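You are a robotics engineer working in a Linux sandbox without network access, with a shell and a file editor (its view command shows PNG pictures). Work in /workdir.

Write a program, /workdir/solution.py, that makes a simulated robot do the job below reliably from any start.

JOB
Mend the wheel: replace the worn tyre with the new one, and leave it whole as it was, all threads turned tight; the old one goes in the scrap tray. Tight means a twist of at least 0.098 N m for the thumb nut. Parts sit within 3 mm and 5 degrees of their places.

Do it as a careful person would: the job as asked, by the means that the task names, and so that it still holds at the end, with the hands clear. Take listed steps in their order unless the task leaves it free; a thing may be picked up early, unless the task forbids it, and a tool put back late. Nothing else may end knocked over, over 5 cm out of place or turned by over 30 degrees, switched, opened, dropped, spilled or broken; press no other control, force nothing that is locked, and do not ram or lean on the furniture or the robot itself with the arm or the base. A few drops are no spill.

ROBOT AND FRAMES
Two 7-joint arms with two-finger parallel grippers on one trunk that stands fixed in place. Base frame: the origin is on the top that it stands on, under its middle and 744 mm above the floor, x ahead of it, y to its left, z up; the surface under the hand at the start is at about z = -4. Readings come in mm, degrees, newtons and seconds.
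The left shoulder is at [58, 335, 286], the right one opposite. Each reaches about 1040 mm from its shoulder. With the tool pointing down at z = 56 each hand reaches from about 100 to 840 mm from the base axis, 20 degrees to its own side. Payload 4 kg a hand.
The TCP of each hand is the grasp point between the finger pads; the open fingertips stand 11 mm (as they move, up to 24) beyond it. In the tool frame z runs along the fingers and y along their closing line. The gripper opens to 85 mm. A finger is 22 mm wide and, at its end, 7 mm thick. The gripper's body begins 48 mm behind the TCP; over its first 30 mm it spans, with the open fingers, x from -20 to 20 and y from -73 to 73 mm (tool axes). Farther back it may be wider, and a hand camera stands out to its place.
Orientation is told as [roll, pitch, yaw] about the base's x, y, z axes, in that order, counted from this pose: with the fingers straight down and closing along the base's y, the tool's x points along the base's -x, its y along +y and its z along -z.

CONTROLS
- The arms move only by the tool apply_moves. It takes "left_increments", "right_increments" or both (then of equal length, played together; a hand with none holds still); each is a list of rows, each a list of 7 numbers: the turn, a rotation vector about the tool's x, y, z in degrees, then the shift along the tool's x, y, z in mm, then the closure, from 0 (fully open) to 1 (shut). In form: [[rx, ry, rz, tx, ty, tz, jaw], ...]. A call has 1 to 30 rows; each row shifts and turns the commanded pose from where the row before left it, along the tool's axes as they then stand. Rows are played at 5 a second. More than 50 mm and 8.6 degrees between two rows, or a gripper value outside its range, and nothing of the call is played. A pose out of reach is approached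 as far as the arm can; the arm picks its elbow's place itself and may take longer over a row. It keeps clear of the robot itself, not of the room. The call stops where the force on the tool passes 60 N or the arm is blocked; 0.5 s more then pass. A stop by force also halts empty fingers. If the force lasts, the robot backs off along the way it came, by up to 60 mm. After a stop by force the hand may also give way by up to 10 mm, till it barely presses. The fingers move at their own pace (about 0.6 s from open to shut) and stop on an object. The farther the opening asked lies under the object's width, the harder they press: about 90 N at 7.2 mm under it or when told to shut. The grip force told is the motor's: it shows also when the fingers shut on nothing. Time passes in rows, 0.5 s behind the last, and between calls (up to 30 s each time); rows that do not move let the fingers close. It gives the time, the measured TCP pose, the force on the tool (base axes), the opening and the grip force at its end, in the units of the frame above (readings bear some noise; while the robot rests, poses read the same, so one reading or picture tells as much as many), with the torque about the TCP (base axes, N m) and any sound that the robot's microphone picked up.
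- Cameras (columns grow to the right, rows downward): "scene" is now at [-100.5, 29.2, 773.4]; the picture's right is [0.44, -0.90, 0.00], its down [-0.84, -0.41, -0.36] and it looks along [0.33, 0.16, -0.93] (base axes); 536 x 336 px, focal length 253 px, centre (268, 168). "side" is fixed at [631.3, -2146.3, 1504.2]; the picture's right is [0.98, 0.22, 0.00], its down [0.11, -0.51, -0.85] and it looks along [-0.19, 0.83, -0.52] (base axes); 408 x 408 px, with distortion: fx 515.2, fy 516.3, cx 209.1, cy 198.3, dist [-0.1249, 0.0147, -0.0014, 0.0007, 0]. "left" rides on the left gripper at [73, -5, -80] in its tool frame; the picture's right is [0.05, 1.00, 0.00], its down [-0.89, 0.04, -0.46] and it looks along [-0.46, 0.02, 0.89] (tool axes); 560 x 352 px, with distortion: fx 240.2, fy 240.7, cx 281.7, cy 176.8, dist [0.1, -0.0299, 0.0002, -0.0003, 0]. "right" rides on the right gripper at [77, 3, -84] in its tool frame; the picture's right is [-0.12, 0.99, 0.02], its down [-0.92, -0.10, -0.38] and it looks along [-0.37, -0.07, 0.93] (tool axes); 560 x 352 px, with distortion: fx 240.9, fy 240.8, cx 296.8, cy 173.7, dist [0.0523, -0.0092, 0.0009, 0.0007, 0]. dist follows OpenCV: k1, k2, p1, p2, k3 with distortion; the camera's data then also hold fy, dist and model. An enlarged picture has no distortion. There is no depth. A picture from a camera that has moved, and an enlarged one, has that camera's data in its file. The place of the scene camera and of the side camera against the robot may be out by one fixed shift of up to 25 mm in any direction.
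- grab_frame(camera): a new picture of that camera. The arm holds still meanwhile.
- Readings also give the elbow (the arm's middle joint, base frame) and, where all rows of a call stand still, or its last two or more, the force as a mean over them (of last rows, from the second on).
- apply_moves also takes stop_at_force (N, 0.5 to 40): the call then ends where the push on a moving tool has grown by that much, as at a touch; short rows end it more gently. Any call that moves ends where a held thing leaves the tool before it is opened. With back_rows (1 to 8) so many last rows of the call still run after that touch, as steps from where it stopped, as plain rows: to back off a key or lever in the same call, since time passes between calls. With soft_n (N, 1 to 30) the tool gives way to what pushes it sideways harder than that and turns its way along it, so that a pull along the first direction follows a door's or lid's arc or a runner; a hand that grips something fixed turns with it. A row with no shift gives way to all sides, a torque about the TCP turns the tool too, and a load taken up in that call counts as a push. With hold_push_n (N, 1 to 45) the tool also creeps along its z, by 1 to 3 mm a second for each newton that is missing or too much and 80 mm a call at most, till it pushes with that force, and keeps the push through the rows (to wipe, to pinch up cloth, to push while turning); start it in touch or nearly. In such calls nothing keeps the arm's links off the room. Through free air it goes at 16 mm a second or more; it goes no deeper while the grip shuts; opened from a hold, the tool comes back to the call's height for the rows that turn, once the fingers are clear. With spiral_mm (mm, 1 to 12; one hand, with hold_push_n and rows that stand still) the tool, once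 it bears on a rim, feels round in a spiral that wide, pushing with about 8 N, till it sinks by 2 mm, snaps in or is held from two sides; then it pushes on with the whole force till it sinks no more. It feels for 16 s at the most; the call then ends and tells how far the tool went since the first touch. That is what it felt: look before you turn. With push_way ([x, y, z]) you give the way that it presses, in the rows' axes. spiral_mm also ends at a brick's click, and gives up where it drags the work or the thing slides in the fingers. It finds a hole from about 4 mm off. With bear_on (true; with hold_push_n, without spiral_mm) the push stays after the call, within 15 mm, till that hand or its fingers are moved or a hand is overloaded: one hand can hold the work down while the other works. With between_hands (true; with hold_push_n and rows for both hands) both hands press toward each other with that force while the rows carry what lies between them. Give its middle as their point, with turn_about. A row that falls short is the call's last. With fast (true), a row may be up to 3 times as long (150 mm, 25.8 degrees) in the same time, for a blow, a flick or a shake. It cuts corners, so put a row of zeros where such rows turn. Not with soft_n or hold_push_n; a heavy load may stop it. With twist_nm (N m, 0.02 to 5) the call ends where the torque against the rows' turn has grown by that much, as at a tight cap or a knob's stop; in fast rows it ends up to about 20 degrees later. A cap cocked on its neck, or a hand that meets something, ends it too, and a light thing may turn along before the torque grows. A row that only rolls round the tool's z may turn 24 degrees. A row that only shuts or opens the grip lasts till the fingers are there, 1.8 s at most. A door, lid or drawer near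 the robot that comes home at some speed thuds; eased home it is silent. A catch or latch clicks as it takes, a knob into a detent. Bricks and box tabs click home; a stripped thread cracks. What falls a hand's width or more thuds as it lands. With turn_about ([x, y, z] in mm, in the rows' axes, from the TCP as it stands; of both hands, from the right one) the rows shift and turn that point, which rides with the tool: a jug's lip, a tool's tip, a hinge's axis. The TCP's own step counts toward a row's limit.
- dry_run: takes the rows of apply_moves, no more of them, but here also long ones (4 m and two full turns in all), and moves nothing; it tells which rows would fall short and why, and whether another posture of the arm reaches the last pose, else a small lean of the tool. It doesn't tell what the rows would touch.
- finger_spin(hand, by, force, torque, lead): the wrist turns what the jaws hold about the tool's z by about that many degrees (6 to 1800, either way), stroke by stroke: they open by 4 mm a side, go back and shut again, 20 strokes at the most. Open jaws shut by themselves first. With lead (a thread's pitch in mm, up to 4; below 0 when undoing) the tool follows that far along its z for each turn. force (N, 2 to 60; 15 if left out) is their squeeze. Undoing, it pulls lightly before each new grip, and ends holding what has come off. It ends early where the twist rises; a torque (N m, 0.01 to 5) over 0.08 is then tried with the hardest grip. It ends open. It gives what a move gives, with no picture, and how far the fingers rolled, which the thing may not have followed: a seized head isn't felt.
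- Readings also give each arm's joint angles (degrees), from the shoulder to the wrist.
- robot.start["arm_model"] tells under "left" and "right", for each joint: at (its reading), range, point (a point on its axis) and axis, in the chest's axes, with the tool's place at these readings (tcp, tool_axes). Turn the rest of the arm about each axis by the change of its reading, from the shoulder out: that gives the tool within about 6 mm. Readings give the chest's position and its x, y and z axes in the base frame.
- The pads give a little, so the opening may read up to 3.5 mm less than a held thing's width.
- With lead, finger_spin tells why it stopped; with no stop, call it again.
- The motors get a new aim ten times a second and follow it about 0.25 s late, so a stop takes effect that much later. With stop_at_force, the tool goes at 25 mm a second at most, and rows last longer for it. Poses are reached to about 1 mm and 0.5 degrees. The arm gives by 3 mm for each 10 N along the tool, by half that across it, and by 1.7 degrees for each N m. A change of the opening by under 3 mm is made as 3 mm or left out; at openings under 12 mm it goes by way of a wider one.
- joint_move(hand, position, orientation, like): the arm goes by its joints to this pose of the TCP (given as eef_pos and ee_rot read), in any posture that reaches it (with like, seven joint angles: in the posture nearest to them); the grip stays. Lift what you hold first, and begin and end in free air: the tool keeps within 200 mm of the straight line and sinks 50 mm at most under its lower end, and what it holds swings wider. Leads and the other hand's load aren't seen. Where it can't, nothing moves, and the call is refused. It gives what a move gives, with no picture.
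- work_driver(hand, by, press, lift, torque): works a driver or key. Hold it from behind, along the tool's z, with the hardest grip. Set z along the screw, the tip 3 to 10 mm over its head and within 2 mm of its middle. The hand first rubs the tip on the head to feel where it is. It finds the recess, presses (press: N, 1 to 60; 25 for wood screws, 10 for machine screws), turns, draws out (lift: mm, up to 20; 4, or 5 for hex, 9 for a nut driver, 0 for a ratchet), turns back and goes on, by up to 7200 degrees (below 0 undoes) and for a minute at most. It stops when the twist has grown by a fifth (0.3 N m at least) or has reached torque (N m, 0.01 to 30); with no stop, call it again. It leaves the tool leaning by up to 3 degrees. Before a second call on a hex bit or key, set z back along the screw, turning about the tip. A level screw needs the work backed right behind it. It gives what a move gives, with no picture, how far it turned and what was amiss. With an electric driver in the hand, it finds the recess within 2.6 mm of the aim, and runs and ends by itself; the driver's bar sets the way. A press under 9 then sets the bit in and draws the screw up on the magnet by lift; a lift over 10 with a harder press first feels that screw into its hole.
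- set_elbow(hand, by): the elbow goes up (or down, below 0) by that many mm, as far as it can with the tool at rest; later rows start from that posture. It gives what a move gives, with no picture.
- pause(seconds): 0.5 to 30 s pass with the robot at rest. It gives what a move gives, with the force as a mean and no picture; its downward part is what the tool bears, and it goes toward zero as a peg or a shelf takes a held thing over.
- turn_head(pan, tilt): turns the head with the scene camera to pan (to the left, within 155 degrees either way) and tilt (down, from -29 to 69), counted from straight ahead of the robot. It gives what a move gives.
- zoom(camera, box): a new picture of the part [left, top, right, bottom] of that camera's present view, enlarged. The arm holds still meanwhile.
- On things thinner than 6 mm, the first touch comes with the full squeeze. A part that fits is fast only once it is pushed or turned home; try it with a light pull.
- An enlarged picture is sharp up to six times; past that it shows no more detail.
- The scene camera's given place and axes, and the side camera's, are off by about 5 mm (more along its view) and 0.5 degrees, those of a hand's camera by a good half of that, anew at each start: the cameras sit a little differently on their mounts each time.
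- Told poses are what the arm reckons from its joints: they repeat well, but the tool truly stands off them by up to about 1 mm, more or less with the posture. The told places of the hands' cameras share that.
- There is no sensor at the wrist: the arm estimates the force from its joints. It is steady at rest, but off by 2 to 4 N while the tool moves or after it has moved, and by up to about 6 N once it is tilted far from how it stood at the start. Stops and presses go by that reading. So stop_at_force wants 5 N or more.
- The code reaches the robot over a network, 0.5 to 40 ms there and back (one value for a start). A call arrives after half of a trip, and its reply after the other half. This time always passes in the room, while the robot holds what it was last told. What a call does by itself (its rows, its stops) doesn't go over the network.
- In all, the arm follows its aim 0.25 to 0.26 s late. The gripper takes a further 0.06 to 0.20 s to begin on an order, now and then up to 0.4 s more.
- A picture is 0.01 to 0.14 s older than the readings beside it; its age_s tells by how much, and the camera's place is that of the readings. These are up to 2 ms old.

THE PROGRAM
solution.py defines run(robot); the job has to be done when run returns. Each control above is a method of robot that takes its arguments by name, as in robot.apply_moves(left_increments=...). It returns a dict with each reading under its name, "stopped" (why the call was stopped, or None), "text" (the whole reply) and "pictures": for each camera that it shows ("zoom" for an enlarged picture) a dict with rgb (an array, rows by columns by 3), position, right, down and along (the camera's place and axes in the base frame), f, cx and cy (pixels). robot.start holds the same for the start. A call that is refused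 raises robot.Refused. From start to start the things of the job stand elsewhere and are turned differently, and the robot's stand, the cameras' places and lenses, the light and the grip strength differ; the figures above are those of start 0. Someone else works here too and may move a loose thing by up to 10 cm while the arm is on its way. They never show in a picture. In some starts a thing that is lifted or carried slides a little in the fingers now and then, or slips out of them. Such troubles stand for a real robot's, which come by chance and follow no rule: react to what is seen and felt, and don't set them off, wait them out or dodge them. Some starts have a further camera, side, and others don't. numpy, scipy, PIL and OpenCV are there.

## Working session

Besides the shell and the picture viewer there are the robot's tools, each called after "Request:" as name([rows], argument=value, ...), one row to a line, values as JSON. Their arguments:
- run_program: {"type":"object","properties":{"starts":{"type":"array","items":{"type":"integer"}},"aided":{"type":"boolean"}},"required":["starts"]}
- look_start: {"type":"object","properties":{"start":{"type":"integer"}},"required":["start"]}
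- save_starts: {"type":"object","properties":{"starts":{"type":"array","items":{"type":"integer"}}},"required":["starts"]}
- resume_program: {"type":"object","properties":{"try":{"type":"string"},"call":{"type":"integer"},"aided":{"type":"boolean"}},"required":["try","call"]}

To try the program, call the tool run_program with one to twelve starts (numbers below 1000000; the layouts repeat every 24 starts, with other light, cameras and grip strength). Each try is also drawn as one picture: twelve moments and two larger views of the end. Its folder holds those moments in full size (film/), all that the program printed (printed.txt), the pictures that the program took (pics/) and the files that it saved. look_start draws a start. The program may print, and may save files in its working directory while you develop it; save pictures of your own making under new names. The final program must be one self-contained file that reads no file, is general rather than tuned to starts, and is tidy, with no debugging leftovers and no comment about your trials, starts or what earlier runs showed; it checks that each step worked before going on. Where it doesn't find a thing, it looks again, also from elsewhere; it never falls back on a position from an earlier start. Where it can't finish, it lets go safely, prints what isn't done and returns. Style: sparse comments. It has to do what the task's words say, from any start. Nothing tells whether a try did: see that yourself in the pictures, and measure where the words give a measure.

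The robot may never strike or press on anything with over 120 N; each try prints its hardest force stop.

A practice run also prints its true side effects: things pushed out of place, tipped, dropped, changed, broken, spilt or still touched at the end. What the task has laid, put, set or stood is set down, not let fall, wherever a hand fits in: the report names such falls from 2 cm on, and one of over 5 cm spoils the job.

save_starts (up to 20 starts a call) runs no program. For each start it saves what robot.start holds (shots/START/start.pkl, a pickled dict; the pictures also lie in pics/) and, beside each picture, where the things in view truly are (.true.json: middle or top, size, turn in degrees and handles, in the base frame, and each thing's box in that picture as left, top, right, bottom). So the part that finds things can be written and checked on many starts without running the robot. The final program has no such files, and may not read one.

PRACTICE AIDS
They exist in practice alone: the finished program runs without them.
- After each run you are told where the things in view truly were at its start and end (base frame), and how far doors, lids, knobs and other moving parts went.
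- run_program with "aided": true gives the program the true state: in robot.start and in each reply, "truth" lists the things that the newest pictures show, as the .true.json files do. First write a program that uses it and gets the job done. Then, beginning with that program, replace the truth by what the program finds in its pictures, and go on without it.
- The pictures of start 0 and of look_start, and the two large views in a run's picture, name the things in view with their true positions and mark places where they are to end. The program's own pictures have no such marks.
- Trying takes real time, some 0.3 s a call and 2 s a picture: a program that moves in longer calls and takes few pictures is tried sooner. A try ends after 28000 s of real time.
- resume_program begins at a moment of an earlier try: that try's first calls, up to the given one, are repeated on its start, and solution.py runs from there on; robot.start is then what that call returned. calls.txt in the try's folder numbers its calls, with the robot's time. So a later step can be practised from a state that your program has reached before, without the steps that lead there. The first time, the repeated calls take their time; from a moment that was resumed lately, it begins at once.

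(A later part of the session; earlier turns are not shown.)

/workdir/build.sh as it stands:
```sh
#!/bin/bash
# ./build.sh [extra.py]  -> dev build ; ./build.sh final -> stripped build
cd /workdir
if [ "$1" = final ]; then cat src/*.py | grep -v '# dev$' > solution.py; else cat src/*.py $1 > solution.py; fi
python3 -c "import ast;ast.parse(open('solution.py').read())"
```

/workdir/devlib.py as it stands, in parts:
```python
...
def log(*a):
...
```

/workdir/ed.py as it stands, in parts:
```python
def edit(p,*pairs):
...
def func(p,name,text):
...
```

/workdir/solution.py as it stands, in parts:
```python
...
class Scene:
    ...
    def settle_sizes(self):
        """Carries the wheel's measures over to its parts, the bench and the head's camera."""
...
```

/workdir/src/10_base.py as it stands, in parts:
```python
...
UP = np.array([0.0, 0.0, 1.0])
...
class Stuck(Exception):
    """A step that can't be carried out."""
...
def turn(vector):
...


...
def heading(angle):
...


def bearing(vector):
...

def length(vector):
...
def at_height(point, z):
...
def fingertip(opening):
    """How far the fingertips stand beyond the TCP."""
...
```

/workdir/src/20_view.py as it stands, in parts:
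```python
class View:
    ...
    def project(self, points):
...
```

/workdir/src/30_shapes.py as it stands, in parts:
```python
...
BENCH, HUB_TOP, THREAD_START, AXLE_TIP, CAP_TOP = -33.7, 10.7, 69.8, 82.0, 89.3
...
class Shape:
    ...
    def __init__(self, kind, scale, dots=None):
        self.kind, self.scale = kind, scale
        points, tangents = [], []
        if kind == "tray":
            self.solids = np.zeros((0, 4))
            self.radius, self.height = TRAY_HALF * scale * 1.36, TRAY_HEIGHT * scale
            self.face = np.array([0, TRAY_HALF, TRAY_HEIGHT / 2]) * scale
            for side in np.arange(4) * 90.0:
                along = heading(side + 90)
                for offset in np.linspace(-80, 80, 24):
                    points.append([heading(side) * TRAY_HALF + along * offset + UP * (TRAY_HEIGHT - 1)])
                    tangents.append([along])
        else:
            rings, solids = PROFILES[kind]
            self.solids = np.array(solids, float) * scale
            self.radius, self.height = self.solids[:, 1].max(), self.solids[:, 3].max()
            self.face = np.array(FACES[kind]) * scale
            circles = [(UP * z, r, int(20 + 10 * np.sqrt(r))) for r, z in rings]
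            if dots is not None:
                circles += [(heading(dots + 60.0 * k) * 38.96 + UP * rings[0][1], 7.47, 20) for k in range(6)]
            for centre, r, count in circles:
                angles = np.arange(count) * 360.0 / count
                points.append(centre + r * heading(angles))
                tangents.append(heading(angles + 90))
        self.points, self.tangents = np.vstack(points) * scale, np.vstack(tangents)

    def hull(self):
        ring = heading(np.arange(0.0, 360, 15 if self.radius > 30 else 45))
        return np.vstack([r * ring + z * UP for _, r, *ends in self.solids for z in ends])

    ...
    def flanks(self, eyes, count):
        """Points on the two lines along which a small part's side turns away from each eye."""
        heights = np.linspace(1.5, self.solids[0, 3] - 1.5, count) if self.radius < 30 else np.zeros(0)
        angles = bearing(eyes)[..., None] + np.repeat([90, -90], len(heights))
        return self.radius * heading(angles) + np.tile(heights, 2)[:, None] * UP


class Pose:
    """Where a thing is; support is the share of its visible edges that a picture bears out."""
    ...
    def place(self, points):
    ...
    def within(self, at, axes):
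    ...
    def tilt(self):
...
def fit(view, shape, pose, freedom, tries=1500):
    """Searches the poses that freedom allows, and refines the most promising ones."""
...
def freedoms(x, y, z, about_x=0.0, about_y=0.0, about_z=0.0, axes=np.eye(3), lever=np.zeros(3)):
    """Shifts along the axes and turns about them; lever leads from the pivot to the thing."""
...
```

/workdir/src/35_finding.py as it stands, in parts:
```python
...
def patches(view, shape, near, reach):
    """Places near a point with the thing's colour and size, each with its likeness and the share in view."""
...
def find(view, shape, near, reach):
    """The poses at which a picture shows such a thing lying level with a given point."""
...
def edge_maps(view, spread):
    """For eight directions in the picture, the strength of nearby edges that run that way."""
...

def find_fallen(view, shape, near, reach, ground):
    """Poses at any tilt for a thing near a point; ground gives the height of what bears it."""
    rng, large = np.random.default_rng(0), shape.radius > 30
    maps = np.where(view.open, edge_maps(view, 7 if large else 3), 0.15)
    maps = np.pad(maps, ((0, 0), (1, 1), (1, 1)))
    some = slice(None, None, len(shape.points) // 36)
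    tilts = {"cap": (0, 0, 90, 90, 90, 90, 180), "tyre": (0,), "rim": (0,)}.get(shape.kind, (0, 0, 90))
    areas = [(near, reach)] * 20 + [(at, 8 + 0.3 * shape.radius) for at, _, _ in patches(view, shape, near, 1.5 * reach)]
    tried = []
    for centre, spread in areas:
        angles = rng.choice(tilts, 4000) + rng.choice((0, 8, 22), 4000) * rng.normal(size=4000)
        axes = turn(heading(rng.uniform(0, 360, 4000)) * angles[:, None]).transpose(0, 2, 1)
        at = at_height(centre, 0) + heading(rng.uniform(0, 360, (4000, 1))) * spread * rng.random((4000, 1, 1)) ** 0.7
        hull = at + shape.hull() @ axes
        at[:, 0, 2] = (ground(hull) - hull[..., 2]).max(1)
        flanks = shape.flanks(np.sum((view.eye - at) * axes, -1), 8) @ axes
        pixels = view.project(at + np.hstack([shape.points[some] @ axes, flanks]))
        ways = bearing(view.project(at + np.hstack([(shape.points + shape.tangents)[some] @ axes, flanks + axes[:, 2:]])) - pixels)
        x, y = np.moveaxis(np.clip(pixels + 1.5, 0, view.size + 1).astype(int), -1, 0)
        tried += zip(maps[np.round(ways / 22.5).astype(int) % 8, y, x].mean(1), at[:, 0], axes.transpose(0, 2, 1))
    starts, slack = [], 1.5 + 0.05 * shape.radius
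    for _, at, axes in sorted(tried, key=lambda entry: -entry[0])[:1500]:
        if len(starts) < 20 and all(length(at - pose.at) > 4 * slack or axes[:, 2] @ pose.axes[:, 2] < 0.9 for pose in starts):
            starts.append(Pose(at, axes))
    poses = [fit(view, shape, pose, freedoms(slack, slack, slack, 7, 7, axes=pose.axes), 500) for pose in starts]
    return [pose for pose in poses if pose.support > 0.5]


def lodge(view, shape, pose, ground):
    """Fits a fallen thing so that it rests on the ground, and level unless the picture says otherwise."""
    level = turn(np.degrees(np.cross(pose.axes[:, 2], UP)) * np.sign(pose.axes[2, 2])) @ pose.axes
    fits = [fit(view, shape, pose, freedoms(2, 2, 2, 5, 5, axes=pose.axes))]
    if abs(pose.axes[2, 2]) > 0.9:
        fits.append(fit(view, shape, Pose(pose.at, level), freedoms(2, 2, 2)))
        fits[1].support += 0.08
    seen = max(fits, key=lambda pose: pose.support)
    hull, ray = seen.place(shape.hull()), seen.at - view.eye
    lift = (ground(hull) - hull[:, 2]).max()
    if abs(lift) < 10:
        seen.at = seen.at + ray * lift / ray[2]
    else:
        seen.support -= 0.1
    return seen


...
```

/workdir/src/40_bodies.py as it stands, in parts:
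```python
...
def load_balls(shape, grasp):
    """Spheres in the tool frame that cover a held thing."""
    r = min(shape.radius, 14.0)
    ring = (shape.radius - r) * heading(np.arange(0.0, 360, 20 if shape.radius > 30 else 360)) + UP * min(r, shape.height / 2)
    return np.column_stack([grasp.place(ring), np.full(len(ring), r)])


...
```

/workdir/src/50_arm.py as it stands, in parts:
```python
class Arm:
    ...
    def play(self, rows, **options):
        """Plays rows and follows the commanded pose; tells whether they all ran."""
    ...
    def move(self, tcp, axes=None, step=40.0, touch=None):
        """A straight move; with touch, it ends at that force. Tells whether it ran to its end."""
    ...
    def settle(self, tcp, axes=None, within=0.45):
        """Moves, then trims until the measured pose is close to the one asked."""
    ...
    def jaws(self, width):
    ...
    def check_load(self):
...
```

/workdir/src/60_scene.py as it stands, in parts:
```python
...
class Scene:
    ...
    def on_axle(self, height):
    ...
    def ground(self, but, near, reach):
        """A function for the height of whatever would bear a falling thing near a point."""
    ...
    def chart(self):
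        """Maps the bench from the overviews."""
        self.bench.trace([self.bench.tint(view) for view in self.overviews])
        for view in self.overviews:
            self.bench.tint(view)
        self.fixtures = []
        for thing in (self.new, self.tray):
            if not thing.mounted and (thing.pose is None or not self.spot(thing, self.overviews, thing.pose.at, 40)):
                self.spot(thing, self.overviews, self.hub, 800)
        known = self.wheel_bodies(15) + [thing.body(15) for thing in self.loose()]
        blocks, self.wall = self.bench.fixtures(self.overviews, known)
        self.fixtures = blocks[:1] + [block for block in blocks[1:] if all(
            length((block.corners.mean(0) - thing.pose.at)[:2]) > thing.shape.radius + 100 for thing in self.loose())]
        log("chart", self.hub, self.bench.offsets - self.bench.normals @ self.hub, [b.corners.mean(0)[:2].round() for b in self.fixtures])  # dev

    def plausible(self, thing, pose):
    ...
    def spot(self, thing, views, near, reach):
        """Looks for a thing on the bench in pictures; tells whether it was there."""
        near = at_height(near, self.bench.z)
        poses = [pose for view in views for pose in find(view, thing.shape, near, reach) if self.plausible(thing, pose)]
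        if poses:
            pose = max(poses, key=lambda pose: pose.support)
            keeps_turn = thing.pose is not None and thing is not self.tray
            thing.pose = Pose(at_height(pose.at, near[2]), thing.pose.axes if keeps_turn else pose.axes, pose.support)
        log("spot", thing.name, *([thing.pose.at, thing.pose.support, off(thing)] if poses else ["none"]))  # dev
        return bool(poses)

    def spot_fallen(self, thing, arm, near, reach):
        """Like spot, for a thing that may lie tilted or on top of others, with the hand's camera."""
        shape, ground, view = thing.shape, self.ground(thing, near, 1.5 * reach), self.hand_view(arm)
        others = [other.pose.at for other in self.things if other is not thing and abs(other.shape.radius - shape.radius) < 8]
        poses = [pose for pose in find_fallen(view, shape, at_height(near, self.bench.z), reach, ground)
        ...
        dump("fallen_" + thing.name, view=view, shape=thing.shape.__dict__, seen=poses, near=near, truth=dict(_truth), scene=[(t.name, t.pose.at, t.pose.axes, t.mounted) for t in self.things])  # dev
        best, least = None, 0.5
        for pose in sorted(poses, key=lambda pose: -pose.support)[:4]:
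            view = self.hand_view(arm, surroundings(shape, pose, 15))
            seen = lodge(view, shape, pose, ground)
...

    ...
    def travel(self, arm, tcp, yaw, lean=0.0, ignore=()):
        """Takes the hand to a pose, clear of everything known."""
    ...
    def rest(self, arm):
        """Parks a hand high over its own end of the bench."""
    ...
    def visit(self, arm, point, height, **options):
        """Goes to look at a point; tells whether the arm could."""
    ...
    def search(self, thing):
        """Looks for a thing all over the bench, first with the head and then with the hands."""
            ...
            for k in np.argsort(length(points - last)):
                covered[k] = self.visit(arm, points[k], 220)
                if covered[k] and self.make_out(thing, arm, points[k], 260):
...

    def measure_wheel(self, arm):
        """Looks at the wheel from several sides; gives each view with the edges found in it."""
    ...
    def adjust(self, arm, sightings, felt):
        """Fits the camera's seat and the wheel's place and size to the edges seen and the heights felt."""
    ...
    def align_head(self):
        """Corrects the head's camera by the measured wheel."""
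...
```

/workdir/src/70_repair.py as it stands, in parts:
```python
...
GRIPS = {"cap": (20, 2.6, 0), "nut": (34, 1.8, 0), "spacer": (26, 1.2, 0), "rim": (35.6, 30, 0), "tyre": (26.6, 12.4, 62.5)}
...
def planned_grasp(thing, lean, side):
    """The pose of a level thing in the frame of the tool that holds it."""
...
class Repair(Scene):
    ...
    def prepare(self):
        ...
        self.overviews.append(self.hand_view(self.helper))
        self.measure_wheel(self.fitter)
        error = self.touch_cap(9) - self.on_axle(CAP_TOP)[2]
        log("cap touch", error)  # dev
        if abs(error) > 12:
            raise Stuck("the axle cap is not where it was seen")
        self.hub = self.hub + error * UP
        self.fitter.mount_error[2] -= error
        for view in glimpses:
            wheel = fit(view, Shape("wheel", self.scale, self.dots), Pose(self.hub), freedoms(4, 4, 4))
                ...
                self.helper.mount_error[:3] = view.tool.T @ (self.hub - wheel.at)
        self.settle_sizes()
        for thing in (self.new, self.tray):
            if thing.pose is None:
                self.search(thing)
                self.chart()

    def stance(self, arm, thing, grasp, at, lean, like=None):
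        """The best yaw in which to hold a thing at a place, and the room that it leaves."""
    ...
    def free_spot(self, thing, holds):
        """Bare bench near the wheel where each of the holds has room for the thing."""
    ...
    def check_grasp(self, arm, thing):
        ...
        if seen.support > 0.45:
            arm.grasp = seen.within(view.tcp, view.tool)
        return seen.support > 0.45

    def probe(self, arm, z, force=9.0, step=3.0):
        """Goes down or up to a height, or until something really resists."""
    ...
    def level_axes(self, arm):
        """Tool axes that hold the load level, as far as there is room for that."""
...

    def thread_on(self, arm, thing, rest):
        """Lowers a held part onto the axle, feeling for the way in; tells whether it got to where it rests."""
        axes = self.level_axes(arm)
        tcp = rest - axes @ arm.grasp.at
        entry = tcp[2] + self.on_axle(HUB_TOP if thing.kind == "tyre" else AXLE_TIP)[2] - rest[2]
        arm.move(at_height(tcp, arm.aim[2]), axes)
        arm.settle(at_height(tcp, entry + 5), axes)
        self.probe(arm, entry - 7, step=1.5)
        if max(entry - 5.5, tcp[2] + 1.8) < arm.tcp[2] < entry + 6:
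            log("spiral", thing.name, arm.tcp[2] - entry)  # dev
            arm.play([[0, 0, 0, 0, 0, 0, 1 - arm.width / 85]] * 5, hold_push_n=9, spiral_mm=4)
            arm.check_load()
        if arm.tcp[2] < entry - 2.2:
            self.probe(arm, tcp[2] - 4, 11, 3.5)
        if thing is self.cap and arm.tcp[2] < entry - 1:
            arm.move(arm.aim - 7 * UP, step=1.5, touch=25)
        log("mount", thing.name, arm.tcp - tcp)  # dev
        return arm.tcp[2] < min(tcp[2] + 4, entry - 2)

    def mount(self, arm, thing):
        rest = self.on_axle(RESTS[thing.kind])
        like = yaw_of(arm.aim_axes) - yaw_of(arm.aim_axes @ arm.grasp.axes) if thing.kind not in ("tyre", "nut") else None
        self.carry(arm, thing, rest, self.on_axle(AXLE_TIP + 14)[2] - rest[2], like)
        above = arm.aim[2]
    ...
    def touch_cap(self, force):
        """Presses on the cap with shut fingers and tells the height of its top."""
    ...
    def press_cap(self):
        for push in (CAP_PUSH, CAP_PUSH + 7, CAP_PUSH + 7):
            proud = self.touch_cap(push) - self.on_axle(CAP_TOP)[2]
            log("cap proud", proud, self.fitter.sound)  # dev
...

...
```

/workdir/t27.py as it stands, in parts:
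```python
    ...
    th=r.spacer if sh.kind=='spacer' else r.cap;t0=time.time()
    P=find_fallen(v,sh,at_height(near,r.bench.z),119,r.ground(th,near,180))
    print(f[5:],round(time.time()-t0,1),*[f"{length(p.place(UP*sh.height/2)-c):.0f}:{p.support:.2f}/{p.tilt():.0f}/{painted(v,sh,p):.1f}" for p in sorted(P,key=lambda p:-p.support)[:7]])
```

```bash
cd /workdir && python3 - <<'E'
from ed import *
func(35,'find_fallen','''
def find_fallen(view, shape, near, reach, ground):
    """Poses at any tilt for a thing near a point, best first; ground gives the height of what bears it."""
    rng, slack = np.random.default_rng(0), 1.5 + 0.05 * shape.radius
    maps = np.where(view.open, edge_maps(view, 3 if shape.small else 7), 0.15)
    maps = np.pad(maps, ((0, 0), (1, 1), (1, 1)))
    some = slice(None, None, len(shape.points) // 36)
    tilts = {"cap": (0, 0, 90, 90, 90, 90, 180), "tyre": (0,), "rim": (0,)}.get(shape.kind, (0, 0, 90))

    def scatter(centre, spread):
        angles = rng.choice(tilts, 4000) + rng.choice((0, 8, 22), 4000) * rng.normal(size=4000)
        axes = turn(heading(rng.uniform(0, 360, 4000)) * angles[:, None]).transpose(0, 2, 1)
        at = at_height(centre, 0) + heading(rng.uniform(0, 360, (4000, 1))) * spread * rng.random((4000, 1, 1)) ** 0.7
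        hull = at + shape.hull() @ axes
        at[:, 0, 2] = (ground(hull) - hull[..., 2]).max(1)
        flanks = shape.flanks(np.sum((view.eye - at) * axes, -1), 8) @ axes
        pixels = view.project(at + np.hstack([shape.points[some] @ axes, flanks]))
        ways = bearing(view.project(at + np.hstack([(shape.points + shape.tangents)[some] @ axes, flanks + axes[:, 2:]])) - pixels)
        x, y = np.moveaxis(np.clip(pixels + 1.5, 0, view.size + 1).astype(int), -1, 0)
        return zip(maps[np.round(ways / 22.5).astype(int) % 8, y, x].mean(1), at[:, 0], axes.transpose(0, 2, 1))

    def best_in(areas):
        starts = []
        for _, at, axes in sorted((entry for area in areas for entry in scatter(*area)), key=lambda entry: -entry[0])[:1500]:
            if len(starts) < 20 and all(length(at - pose.at) > 4 * slack or axes[:, 2] @ pose.axes[:, 2] < 0.9 for pose in starts):
                starts.append(Pose(at, axes))
        return ranked(fit(view, shape, pose, freedoms(slack, slack, slack, 7, 7, axes=pose.axes), 500) for pose in starts)

    def ranked(poses):
        return sorted((pose for pose in poses if pose.support > 0.5), key=lambda pose: -pose.support)

    poses = best_in([(near, reach)] * 20 + [(at, 8 + 0.3 * shape.radius) for at, _, _ in patches(view, shape, near, 1.5 * reach)])
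    return ranked(poses + best_in([(pose.place(shape.height / 2 * UP), 12) for pose in poses[:5]] * 2))
''')
edit(35,'''    level = turn(np.degrees(np.cross(pose.axes[:, 2], UP)) * np.sign(pose.axes[2, 2])) @ pose.axes
''','''    if pose.tilt() > 90 and shape.kind not in ("cap", "rim"):
        pose = Pose(pose.place(shape.height * UP), pose.axes * [1, -1, -1])
    level = turn(np.degrees(np.cross(pose.axes[:, 2], UP)) * np.sign(pose.axes[2, 2])) @ pose.axes
''')
edit(30,'''        self.points, self.tangents = np.vstack(points) * scale, np.vstack(tangents)
''','''        self.points, self.tangents = np.vstack(points) * scale, np.vstack(tangents)
        self.small = self.radius < 30
''','15 if self.radius > 30 else 45','45 if self.small else 15','if self.radius < 30 else np.zeros(0)','if self.small else np.zeros(0)')
edit(40,'20 if shape.radius > 30 else 360','360 if shape.small else 20')
edit(60,'''            if not thing.mounted and (thing.pose is None or not self.spot(thing, self.overviews, thing.pose.at, 40)):
                self.spot(thing, self.overviews, self.hub, 800)
''','''            self.spot(thing, self.overviews, self.hub, 800)
''','''        """Looks for a thing on the bench in pictures; tells whether it was there."""
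        near = at_height(near, self.bench.z)
        poses = [pose for view in views for pose in find(view, thing.shape, near, reach) if self.plausible(thing, pose)]
''','''        """Looks for a thing on the bench in pictures and tells whether it was there; a wide search has to be surer."""
        near, least = at_height(near, self.bench.z), 0.75 if reach > 200 else 0.4
        poses = [pose for view in views for pose in find(view, thing.shape, near, reach)
                 if pose.support > least and self.plausible(thing, pose)]
''','''        best, least = None, 0.5
        for pose in sorted(poses, key=lambda pose: -pose.support)[:4]:
''','''        best, least = None, 0.72 if shape.small else 0.5
        for pose in poses[:4]:
''','self.visit(arm, points[k], 220)','self.visit(arm, points[k], 240)')
edit(70,'''        self.measure_wheel(self.fitter)
        error = self.touch_cap(9) - self.on_axle(CAP_TOP)[2]
        log("cap touch", error)  # dev
        if abs(error) > 12:
            raise Stuck("the axle cap is not where it was seen")
        self.hub = self.hub + error * UP
        self.fitter.mount_error[2] -= error
''','''        sightings = self.measure_wheel(self.fitter)
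        self.adjust(self.fitter, sightings, {})
        top = self.touch(self.on_axle(CAP_TOP))
        if abs(top - self.on_axle(CAP_TOP)[2]) > 16:
            raise Stuck("the axle cap is not where it was seen")
        self.adjust(self.fitter, sightings, {CAP_TOP: top})
        self.align_head()
        self.chart()
        for thing in (self.new, self.tray):
            if thing.pose is None:
                self.search(thing)
                self.chart()
        foot = self.touch(self.free_spot(self.cap, [(self.fitter, 0.0, planned_grasp(self.cap, 0, 1))]))
        log("bench touch", foot - self.bench.z)  # dev
        if abs(foot - self.bench.z) < 4:
            self.adjust(self.fitter, sightings, {CAP_TOP: top, BENCH: foot})
''','''        self.settle_sizes()
        for thing in (self.new, self.tray):
            if thing.pose is None:
                self.search(thing)
                self.chart()
''','','''            arm.grasp = seen.within(view.tcp, view.tool)
''','''            arm.grasp = seen.within(view.tcp, view.tool)
            if thing.kind != "tyre":  # the fingers centre it
                arm.grasp.at[1] -= arm.grasp.place(GRIPS[thing.kind][1] * UP)[1]
''','''self.touch_cap(push) - self''','''self.touch(self.on_axle(CAP_TOP), push) - self''')
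func(70,'touch_cap','''
    def touch(self, point, force=9):
        """Presses down on a place with shut fingers and tells the height that was felt."""
        arm = self.fitter
        arm.jaws(0)
        top = point + fingertip(0) * UP
        yaw, _ = self.stance(arm, self.cap, planned_grasp(self.cap, 0, 1), point, 0)
        self.travel(arm, top + 20 * UP, yaw)
        arm.settle(top + 18 * UP)
        free = arm.force[2]
        self.probe(arm, top[2] - 18, 8, 1.2)
        for _ in range(6):
            missing = force - (arm.force[2] - free)
            if missing < 4:
                break
            arm.move(arm.aim - min(0.28 * missing, 7) * UP, step=1.2)
        if force > 15:
            arm.move(at_height(arm.aim, arm.tcp[2] - 2.5), step=3)
        height = arm.tcp[2] - fingertip(0)
        arm.move(at_height(arm.aim, arm.tcp[2] + 16))
        return height
''')
func(70,'thread_on','''
    def thread_on(self, arm, thing, rest):
        """Lowers a held part onto the axle, feeling for the way in; tells whether it got to where it rests."""
        axes = self.level_axes(arm)
        tcp = rest - axes @ arm.grasp.at
        entry = tcp[2] + self.on_axle(HUB_TOP if thing.kind == "tyre" else AXLE_TIP)[2] - rest[2]
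        inside = max(entry - 5.5, tcp[2] + 0.5)
        arm.move(at_height(tcp, arm.aim[2]), axes)
        arm.settle(at_height(tcp, entry + 5), axes)
        self.probe(arm, entry - 7, step=1.5)
        if inside < arm.tcp[2] < entry + 6:
            log("spiral", thing.name, arm.tcp[2] - entry)  # dev
            arm.play([[0, 0, 0, 0, 0, 0, 1 - arm.width / 85]] * 5, hold_push_n=9, spiral_mm=4)
            arm.check_load()
        if arm.tcp[2] < entry - 2.2:
            self.probe(arm, tcp[2] - 4, 11, 3.5)
            if thing is self.cap:
                arm.move(arm.aim - 7 * UP, step=1.5, touch=25)
        if arm.tcp[2] < inside and thing.kind != "tyre":  # where the axle has led the hand corrects its camera
            arm.mount_error[0] -= 0.7 * at_height(arm.tcp - tcp, 0) @ axes[:, 0]
        log("mount", thing.name, arm.tcp - tcp)  # dev
        return arm.tcp[2] < min(tcp[2] + 4, inside)
''')
E
echo "Shape.small=property(lambda s:s.radius<30,lambda s,v:None)" >> devlib.py; ./build.sh; python3 t27.py; cat exp.sh resume.sh; grep -n -B3 -A6 'mount axle cap' runs/043_start2033/log.txt | cut -c1-130
```

```text
042_start2023/d0302_fallen_spacer.pkl 2.8 3:1.00/158/1.0 1:1.00/172/1.0 1:1.00/16/1.0 3:0.99/17/1.0 1:0.97/8/1.0 1:0.97/9/1.0 1:0.91/16/1.0
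042_start2025/d0314_fallen_spacer.pkl 2.9 1:1.00/18/1.0 1:1.00/167/1.0 1:1.00/12/1.0 2:0.96/16/1.0 1:0.89/9/1.0 2:0.85/2/1.0 3:0.85/18/1.0
043_start2033/d0592_fallen_axle_cap.pkl 3.3 1:0.77/165/0.9 1:0.73/166/1.0 1:0.71/156/1.0 6:0.70/162/1.0 2:0.70/22/1.0 3:0.63/5/0.9 2:0.63/9/1.0
043_start2033/d0606_fallen_axle_cap.pkl 3.2 16:0.65/42/0.0 99:0.60/73/0.0 75:0.60/86/0.0 72:0.57/96/0.0 19:0.57/5/0.0 92:0.56/118/0.0 72:0.56/99/0.0
043_start2033/d0619_fallen_axle_cap.pkl 3.7 98:0.70/101/0.0 88:0.69/104/0.0 102:0.69/101/0.0 51:0.67/103/0.0 57:0.65/102/0.0 76:0.64/99/0.0 74:0.63/103/0.0
043_start2033/d0630_fallen_axle_cap.pkl 3.5 48:0.68/102/0.0 93:0.67/101/0.0 91:0.67/101/0.0 97:0.67/101/0.0 82:0.65/101/0.0 78:0.65/100/0.0 55:0.62/101/0.0
043_start2033/d0641_fallen_axle_cap.pkl 3.6 62:0.67/102/0.0 53:0.66/102/0.0 100:0.65/101/0.0 84:0.63/101/0.0 103:0.63/102/0.0 57:0.63/107/0.0 104:0.62/101/0.0
043_start2033/d0654_fallen_axle_cap.pkl 3.4 5:0.81/80/0.7 3:0.70/75/1.0 18:0.70/98/0.1 86:0.68/102/0.0 81:0.67/101/0.0 93:0.67/101/0.0 91:0.66/102/0.0
043_start2033/d0665_fallen_axle_cap.pkl 3.5 3:0.89/89/0.9 2:0.75/90/0.9 100:0.66/106/0.0 91:0.66/101/0.0 1:0.62/79/1.0 101:0.62/102/0.0 102:0.62/101/0.0
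043_start2033/d0676_fallen_axle_cap.pkl 3.4 3:0.87/90/1.0 1:0.81/95/1.0 3:0.74/105/1.0 5:0.71/79/0.8 4:0.63/87/0.8 2:0.63/86/0.9 3:0.63/175/0.8
#!/bin/bash
cd /workdir; f=runs/$1/state$(printf %02d $2).pkl.gz; (echo "RESUME = '$(base64 -w0 $f)'"; cat $3) > /tmp/resume.py; ./build.sh /tmp/resume.py; python3 -c "import gzip,pickle;print('call',pickle.load(gzip.open('$f'))[1])"
#!/bin/bash
# resume.sh RUN_startS STEP : builds a solution.py that goes on from that step; prints the call number
cd /workdir; f=runs/$1/state$(printf %02d $2).pkl.gz
echo "RESUME = '$(base64 -w0 $f)'" > /tmp/resume.py; ./build.sh /tmp/resume.py
python3 -c "import gzip,pickle;print('call',pickle.load(gzip.open('$f'))[1])"
656-   . 578 l 1199.9 play<move<probe [  65.3 -182.2  138.2] -128 F [-0.2  1.6  7.5] op 19.0 81.9 q [  97   37   14   88  -10   57
657-   . 579 l 1200.6 play<move<probe [  65.3 -182.5  138.2] -128 F [-0.2  2.2  9.4] op 19.0 81.7 q [  97   37   14   88  -10   57
658-   . 580 l 1202.1 play<move<thread_on [  65.5 -183.   138.2] -128 F [ 0.   4.3 20.9] op 19.0 82.3 q [  97   37   13   88  -10 
659:mount axle cap [-0.1 -0.9  1.7]
660-   . 581 l 1202.8 play<move<let_go [  65.2 -181.2  138.2] -127 F [-0.3  0.3 -1.5] op 19.0 81.8 q [  98   37   14   88  -10   5
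661-   . 582 l 1203.7 play<jaws<release [  65.2 -181.2  138. ] -127 F [-0.5  0.1 -1.8] op 30.9 0.0 q [  98   37   14   88  -10   5
662-   . 583 l 1204.6 play<move<let_go [  65.5 -181.7  157.1] -127 F [-0.4  1.  -1.6] op 30.9 0.0 q [  98   36   14   86   -9   60
663-examine axle cap [2.1 1.9 0. ] 0.22 ERR[ -4.5 -47.8  45.8] tilt 1.0/90
664-TROUBLE the axle cap is not in its seat
665-route left [  65. -182.  167. -127.    0.] [  15. -183.  167. -187.    0.] [  15. -183.  167. -187.    0.]
```

```bash
cd /workdir && ls && wc -l src/* && cat build.sh && cat sm.sh lg.sh
```

```text
build.sh
cal2.npy
dev
devlib.py
ed.py
exp.sh
geo.py
geo2.py
geo3.py
keep
kin.py
lg.sh
log.txt
m.png
mont.py
ov.py
ov0.png
ov1.png
pics
resume.sh
runs
shots
show.py
sm.sh
solution.py
src
start0
t1.py
t10.py
t11.py
t12.py
t13.py
t14.py
t15.py
t16.py
t17.py
t18.py
t19.py
t2.py
t20.py
t21.py
t22.py
t23.py
t24.py
t25.py
t26.py
t27.py
t28.py
t3.py
t4.py
t5.py
t6.py
t7.py
t8.py
t9.py
    75 src/10_base.py
    73 src/15_dev.py
    52 src/20_view.py
   196 src/30_shapes.py
   255 src/35_finding.py
   212 src/40_bodies.py
   196 src/50_arm.py
   328 src/60_scene.py
   702 src/70_repair.py
  2089 total
#!/bin/bash
# ./build.sh [extra.py]  -> dev build ; ./build.sh final -> stripped build
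cd /workdir
if [ "$1" = final ]; then cat src/*.py | grep -v '# dev$' > solution.py; else cat src/*.py $1 > solution.py; fi
python3 -c "import ast;ast.parse(open('solution.py').read())"
#!/bin/bash
cd /workdir; for d in runs/$(printf %03d $1)_*; do echo "== ${d##*start} $(grep -hE 'TROUBLE|holding pose|^fallen|^awkward|cap proud|^snug|hub gap' $d/log.txt | grep -v '^   \.' | sed -E 's/^(fallen|awkward) ([a-z ]*).*/\1/; s/hub gap [0-9]*/gap/; s/TROUBLE the /!/' | uniq | cut -c1-70 | tr -s ' ' | tr '\n' ';') $(grep 'nut height' $d/log.txt | awk '{print $3}' | tr '\n' ' ') $(grep -o 'heard: .*' $d/log.txt | cut -c8-20 | awk '{print $1}' | tr '\n' ' ')"; done
#!/bin/bash
# lg.sh RUN[_startS] [all]   events only, or all calls
for d in /workdir/runs/$(printf %03d ${1%%_*})_start${2:-*}; do echo "== ${d##*/}"
if [ -z "$3" ]; then grep -v '^   \. .*off [0-9]*\( fingers rolled.*strokes: [0-9]*\| stops so far: [0-9]*\)*$' $d/log.txt; else cat $d/log.txt; fi | sed -e 's/play<//; s/  */ /g; s/\[ /[/g; s/\.\([] ]\)/\1/g; s/ stops so far: [0-9]*//; s/hand out of reach, approached as far as the arm can/OOR/; s/stopped in row \([0-9]*\) ([a-z]* hand)/@\1/' | sed "${Q:-s/ q \[[^]]*\] off [0-9]*//}; s/<<genexpr>//" | cut -c1-${W:-200}; done
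```

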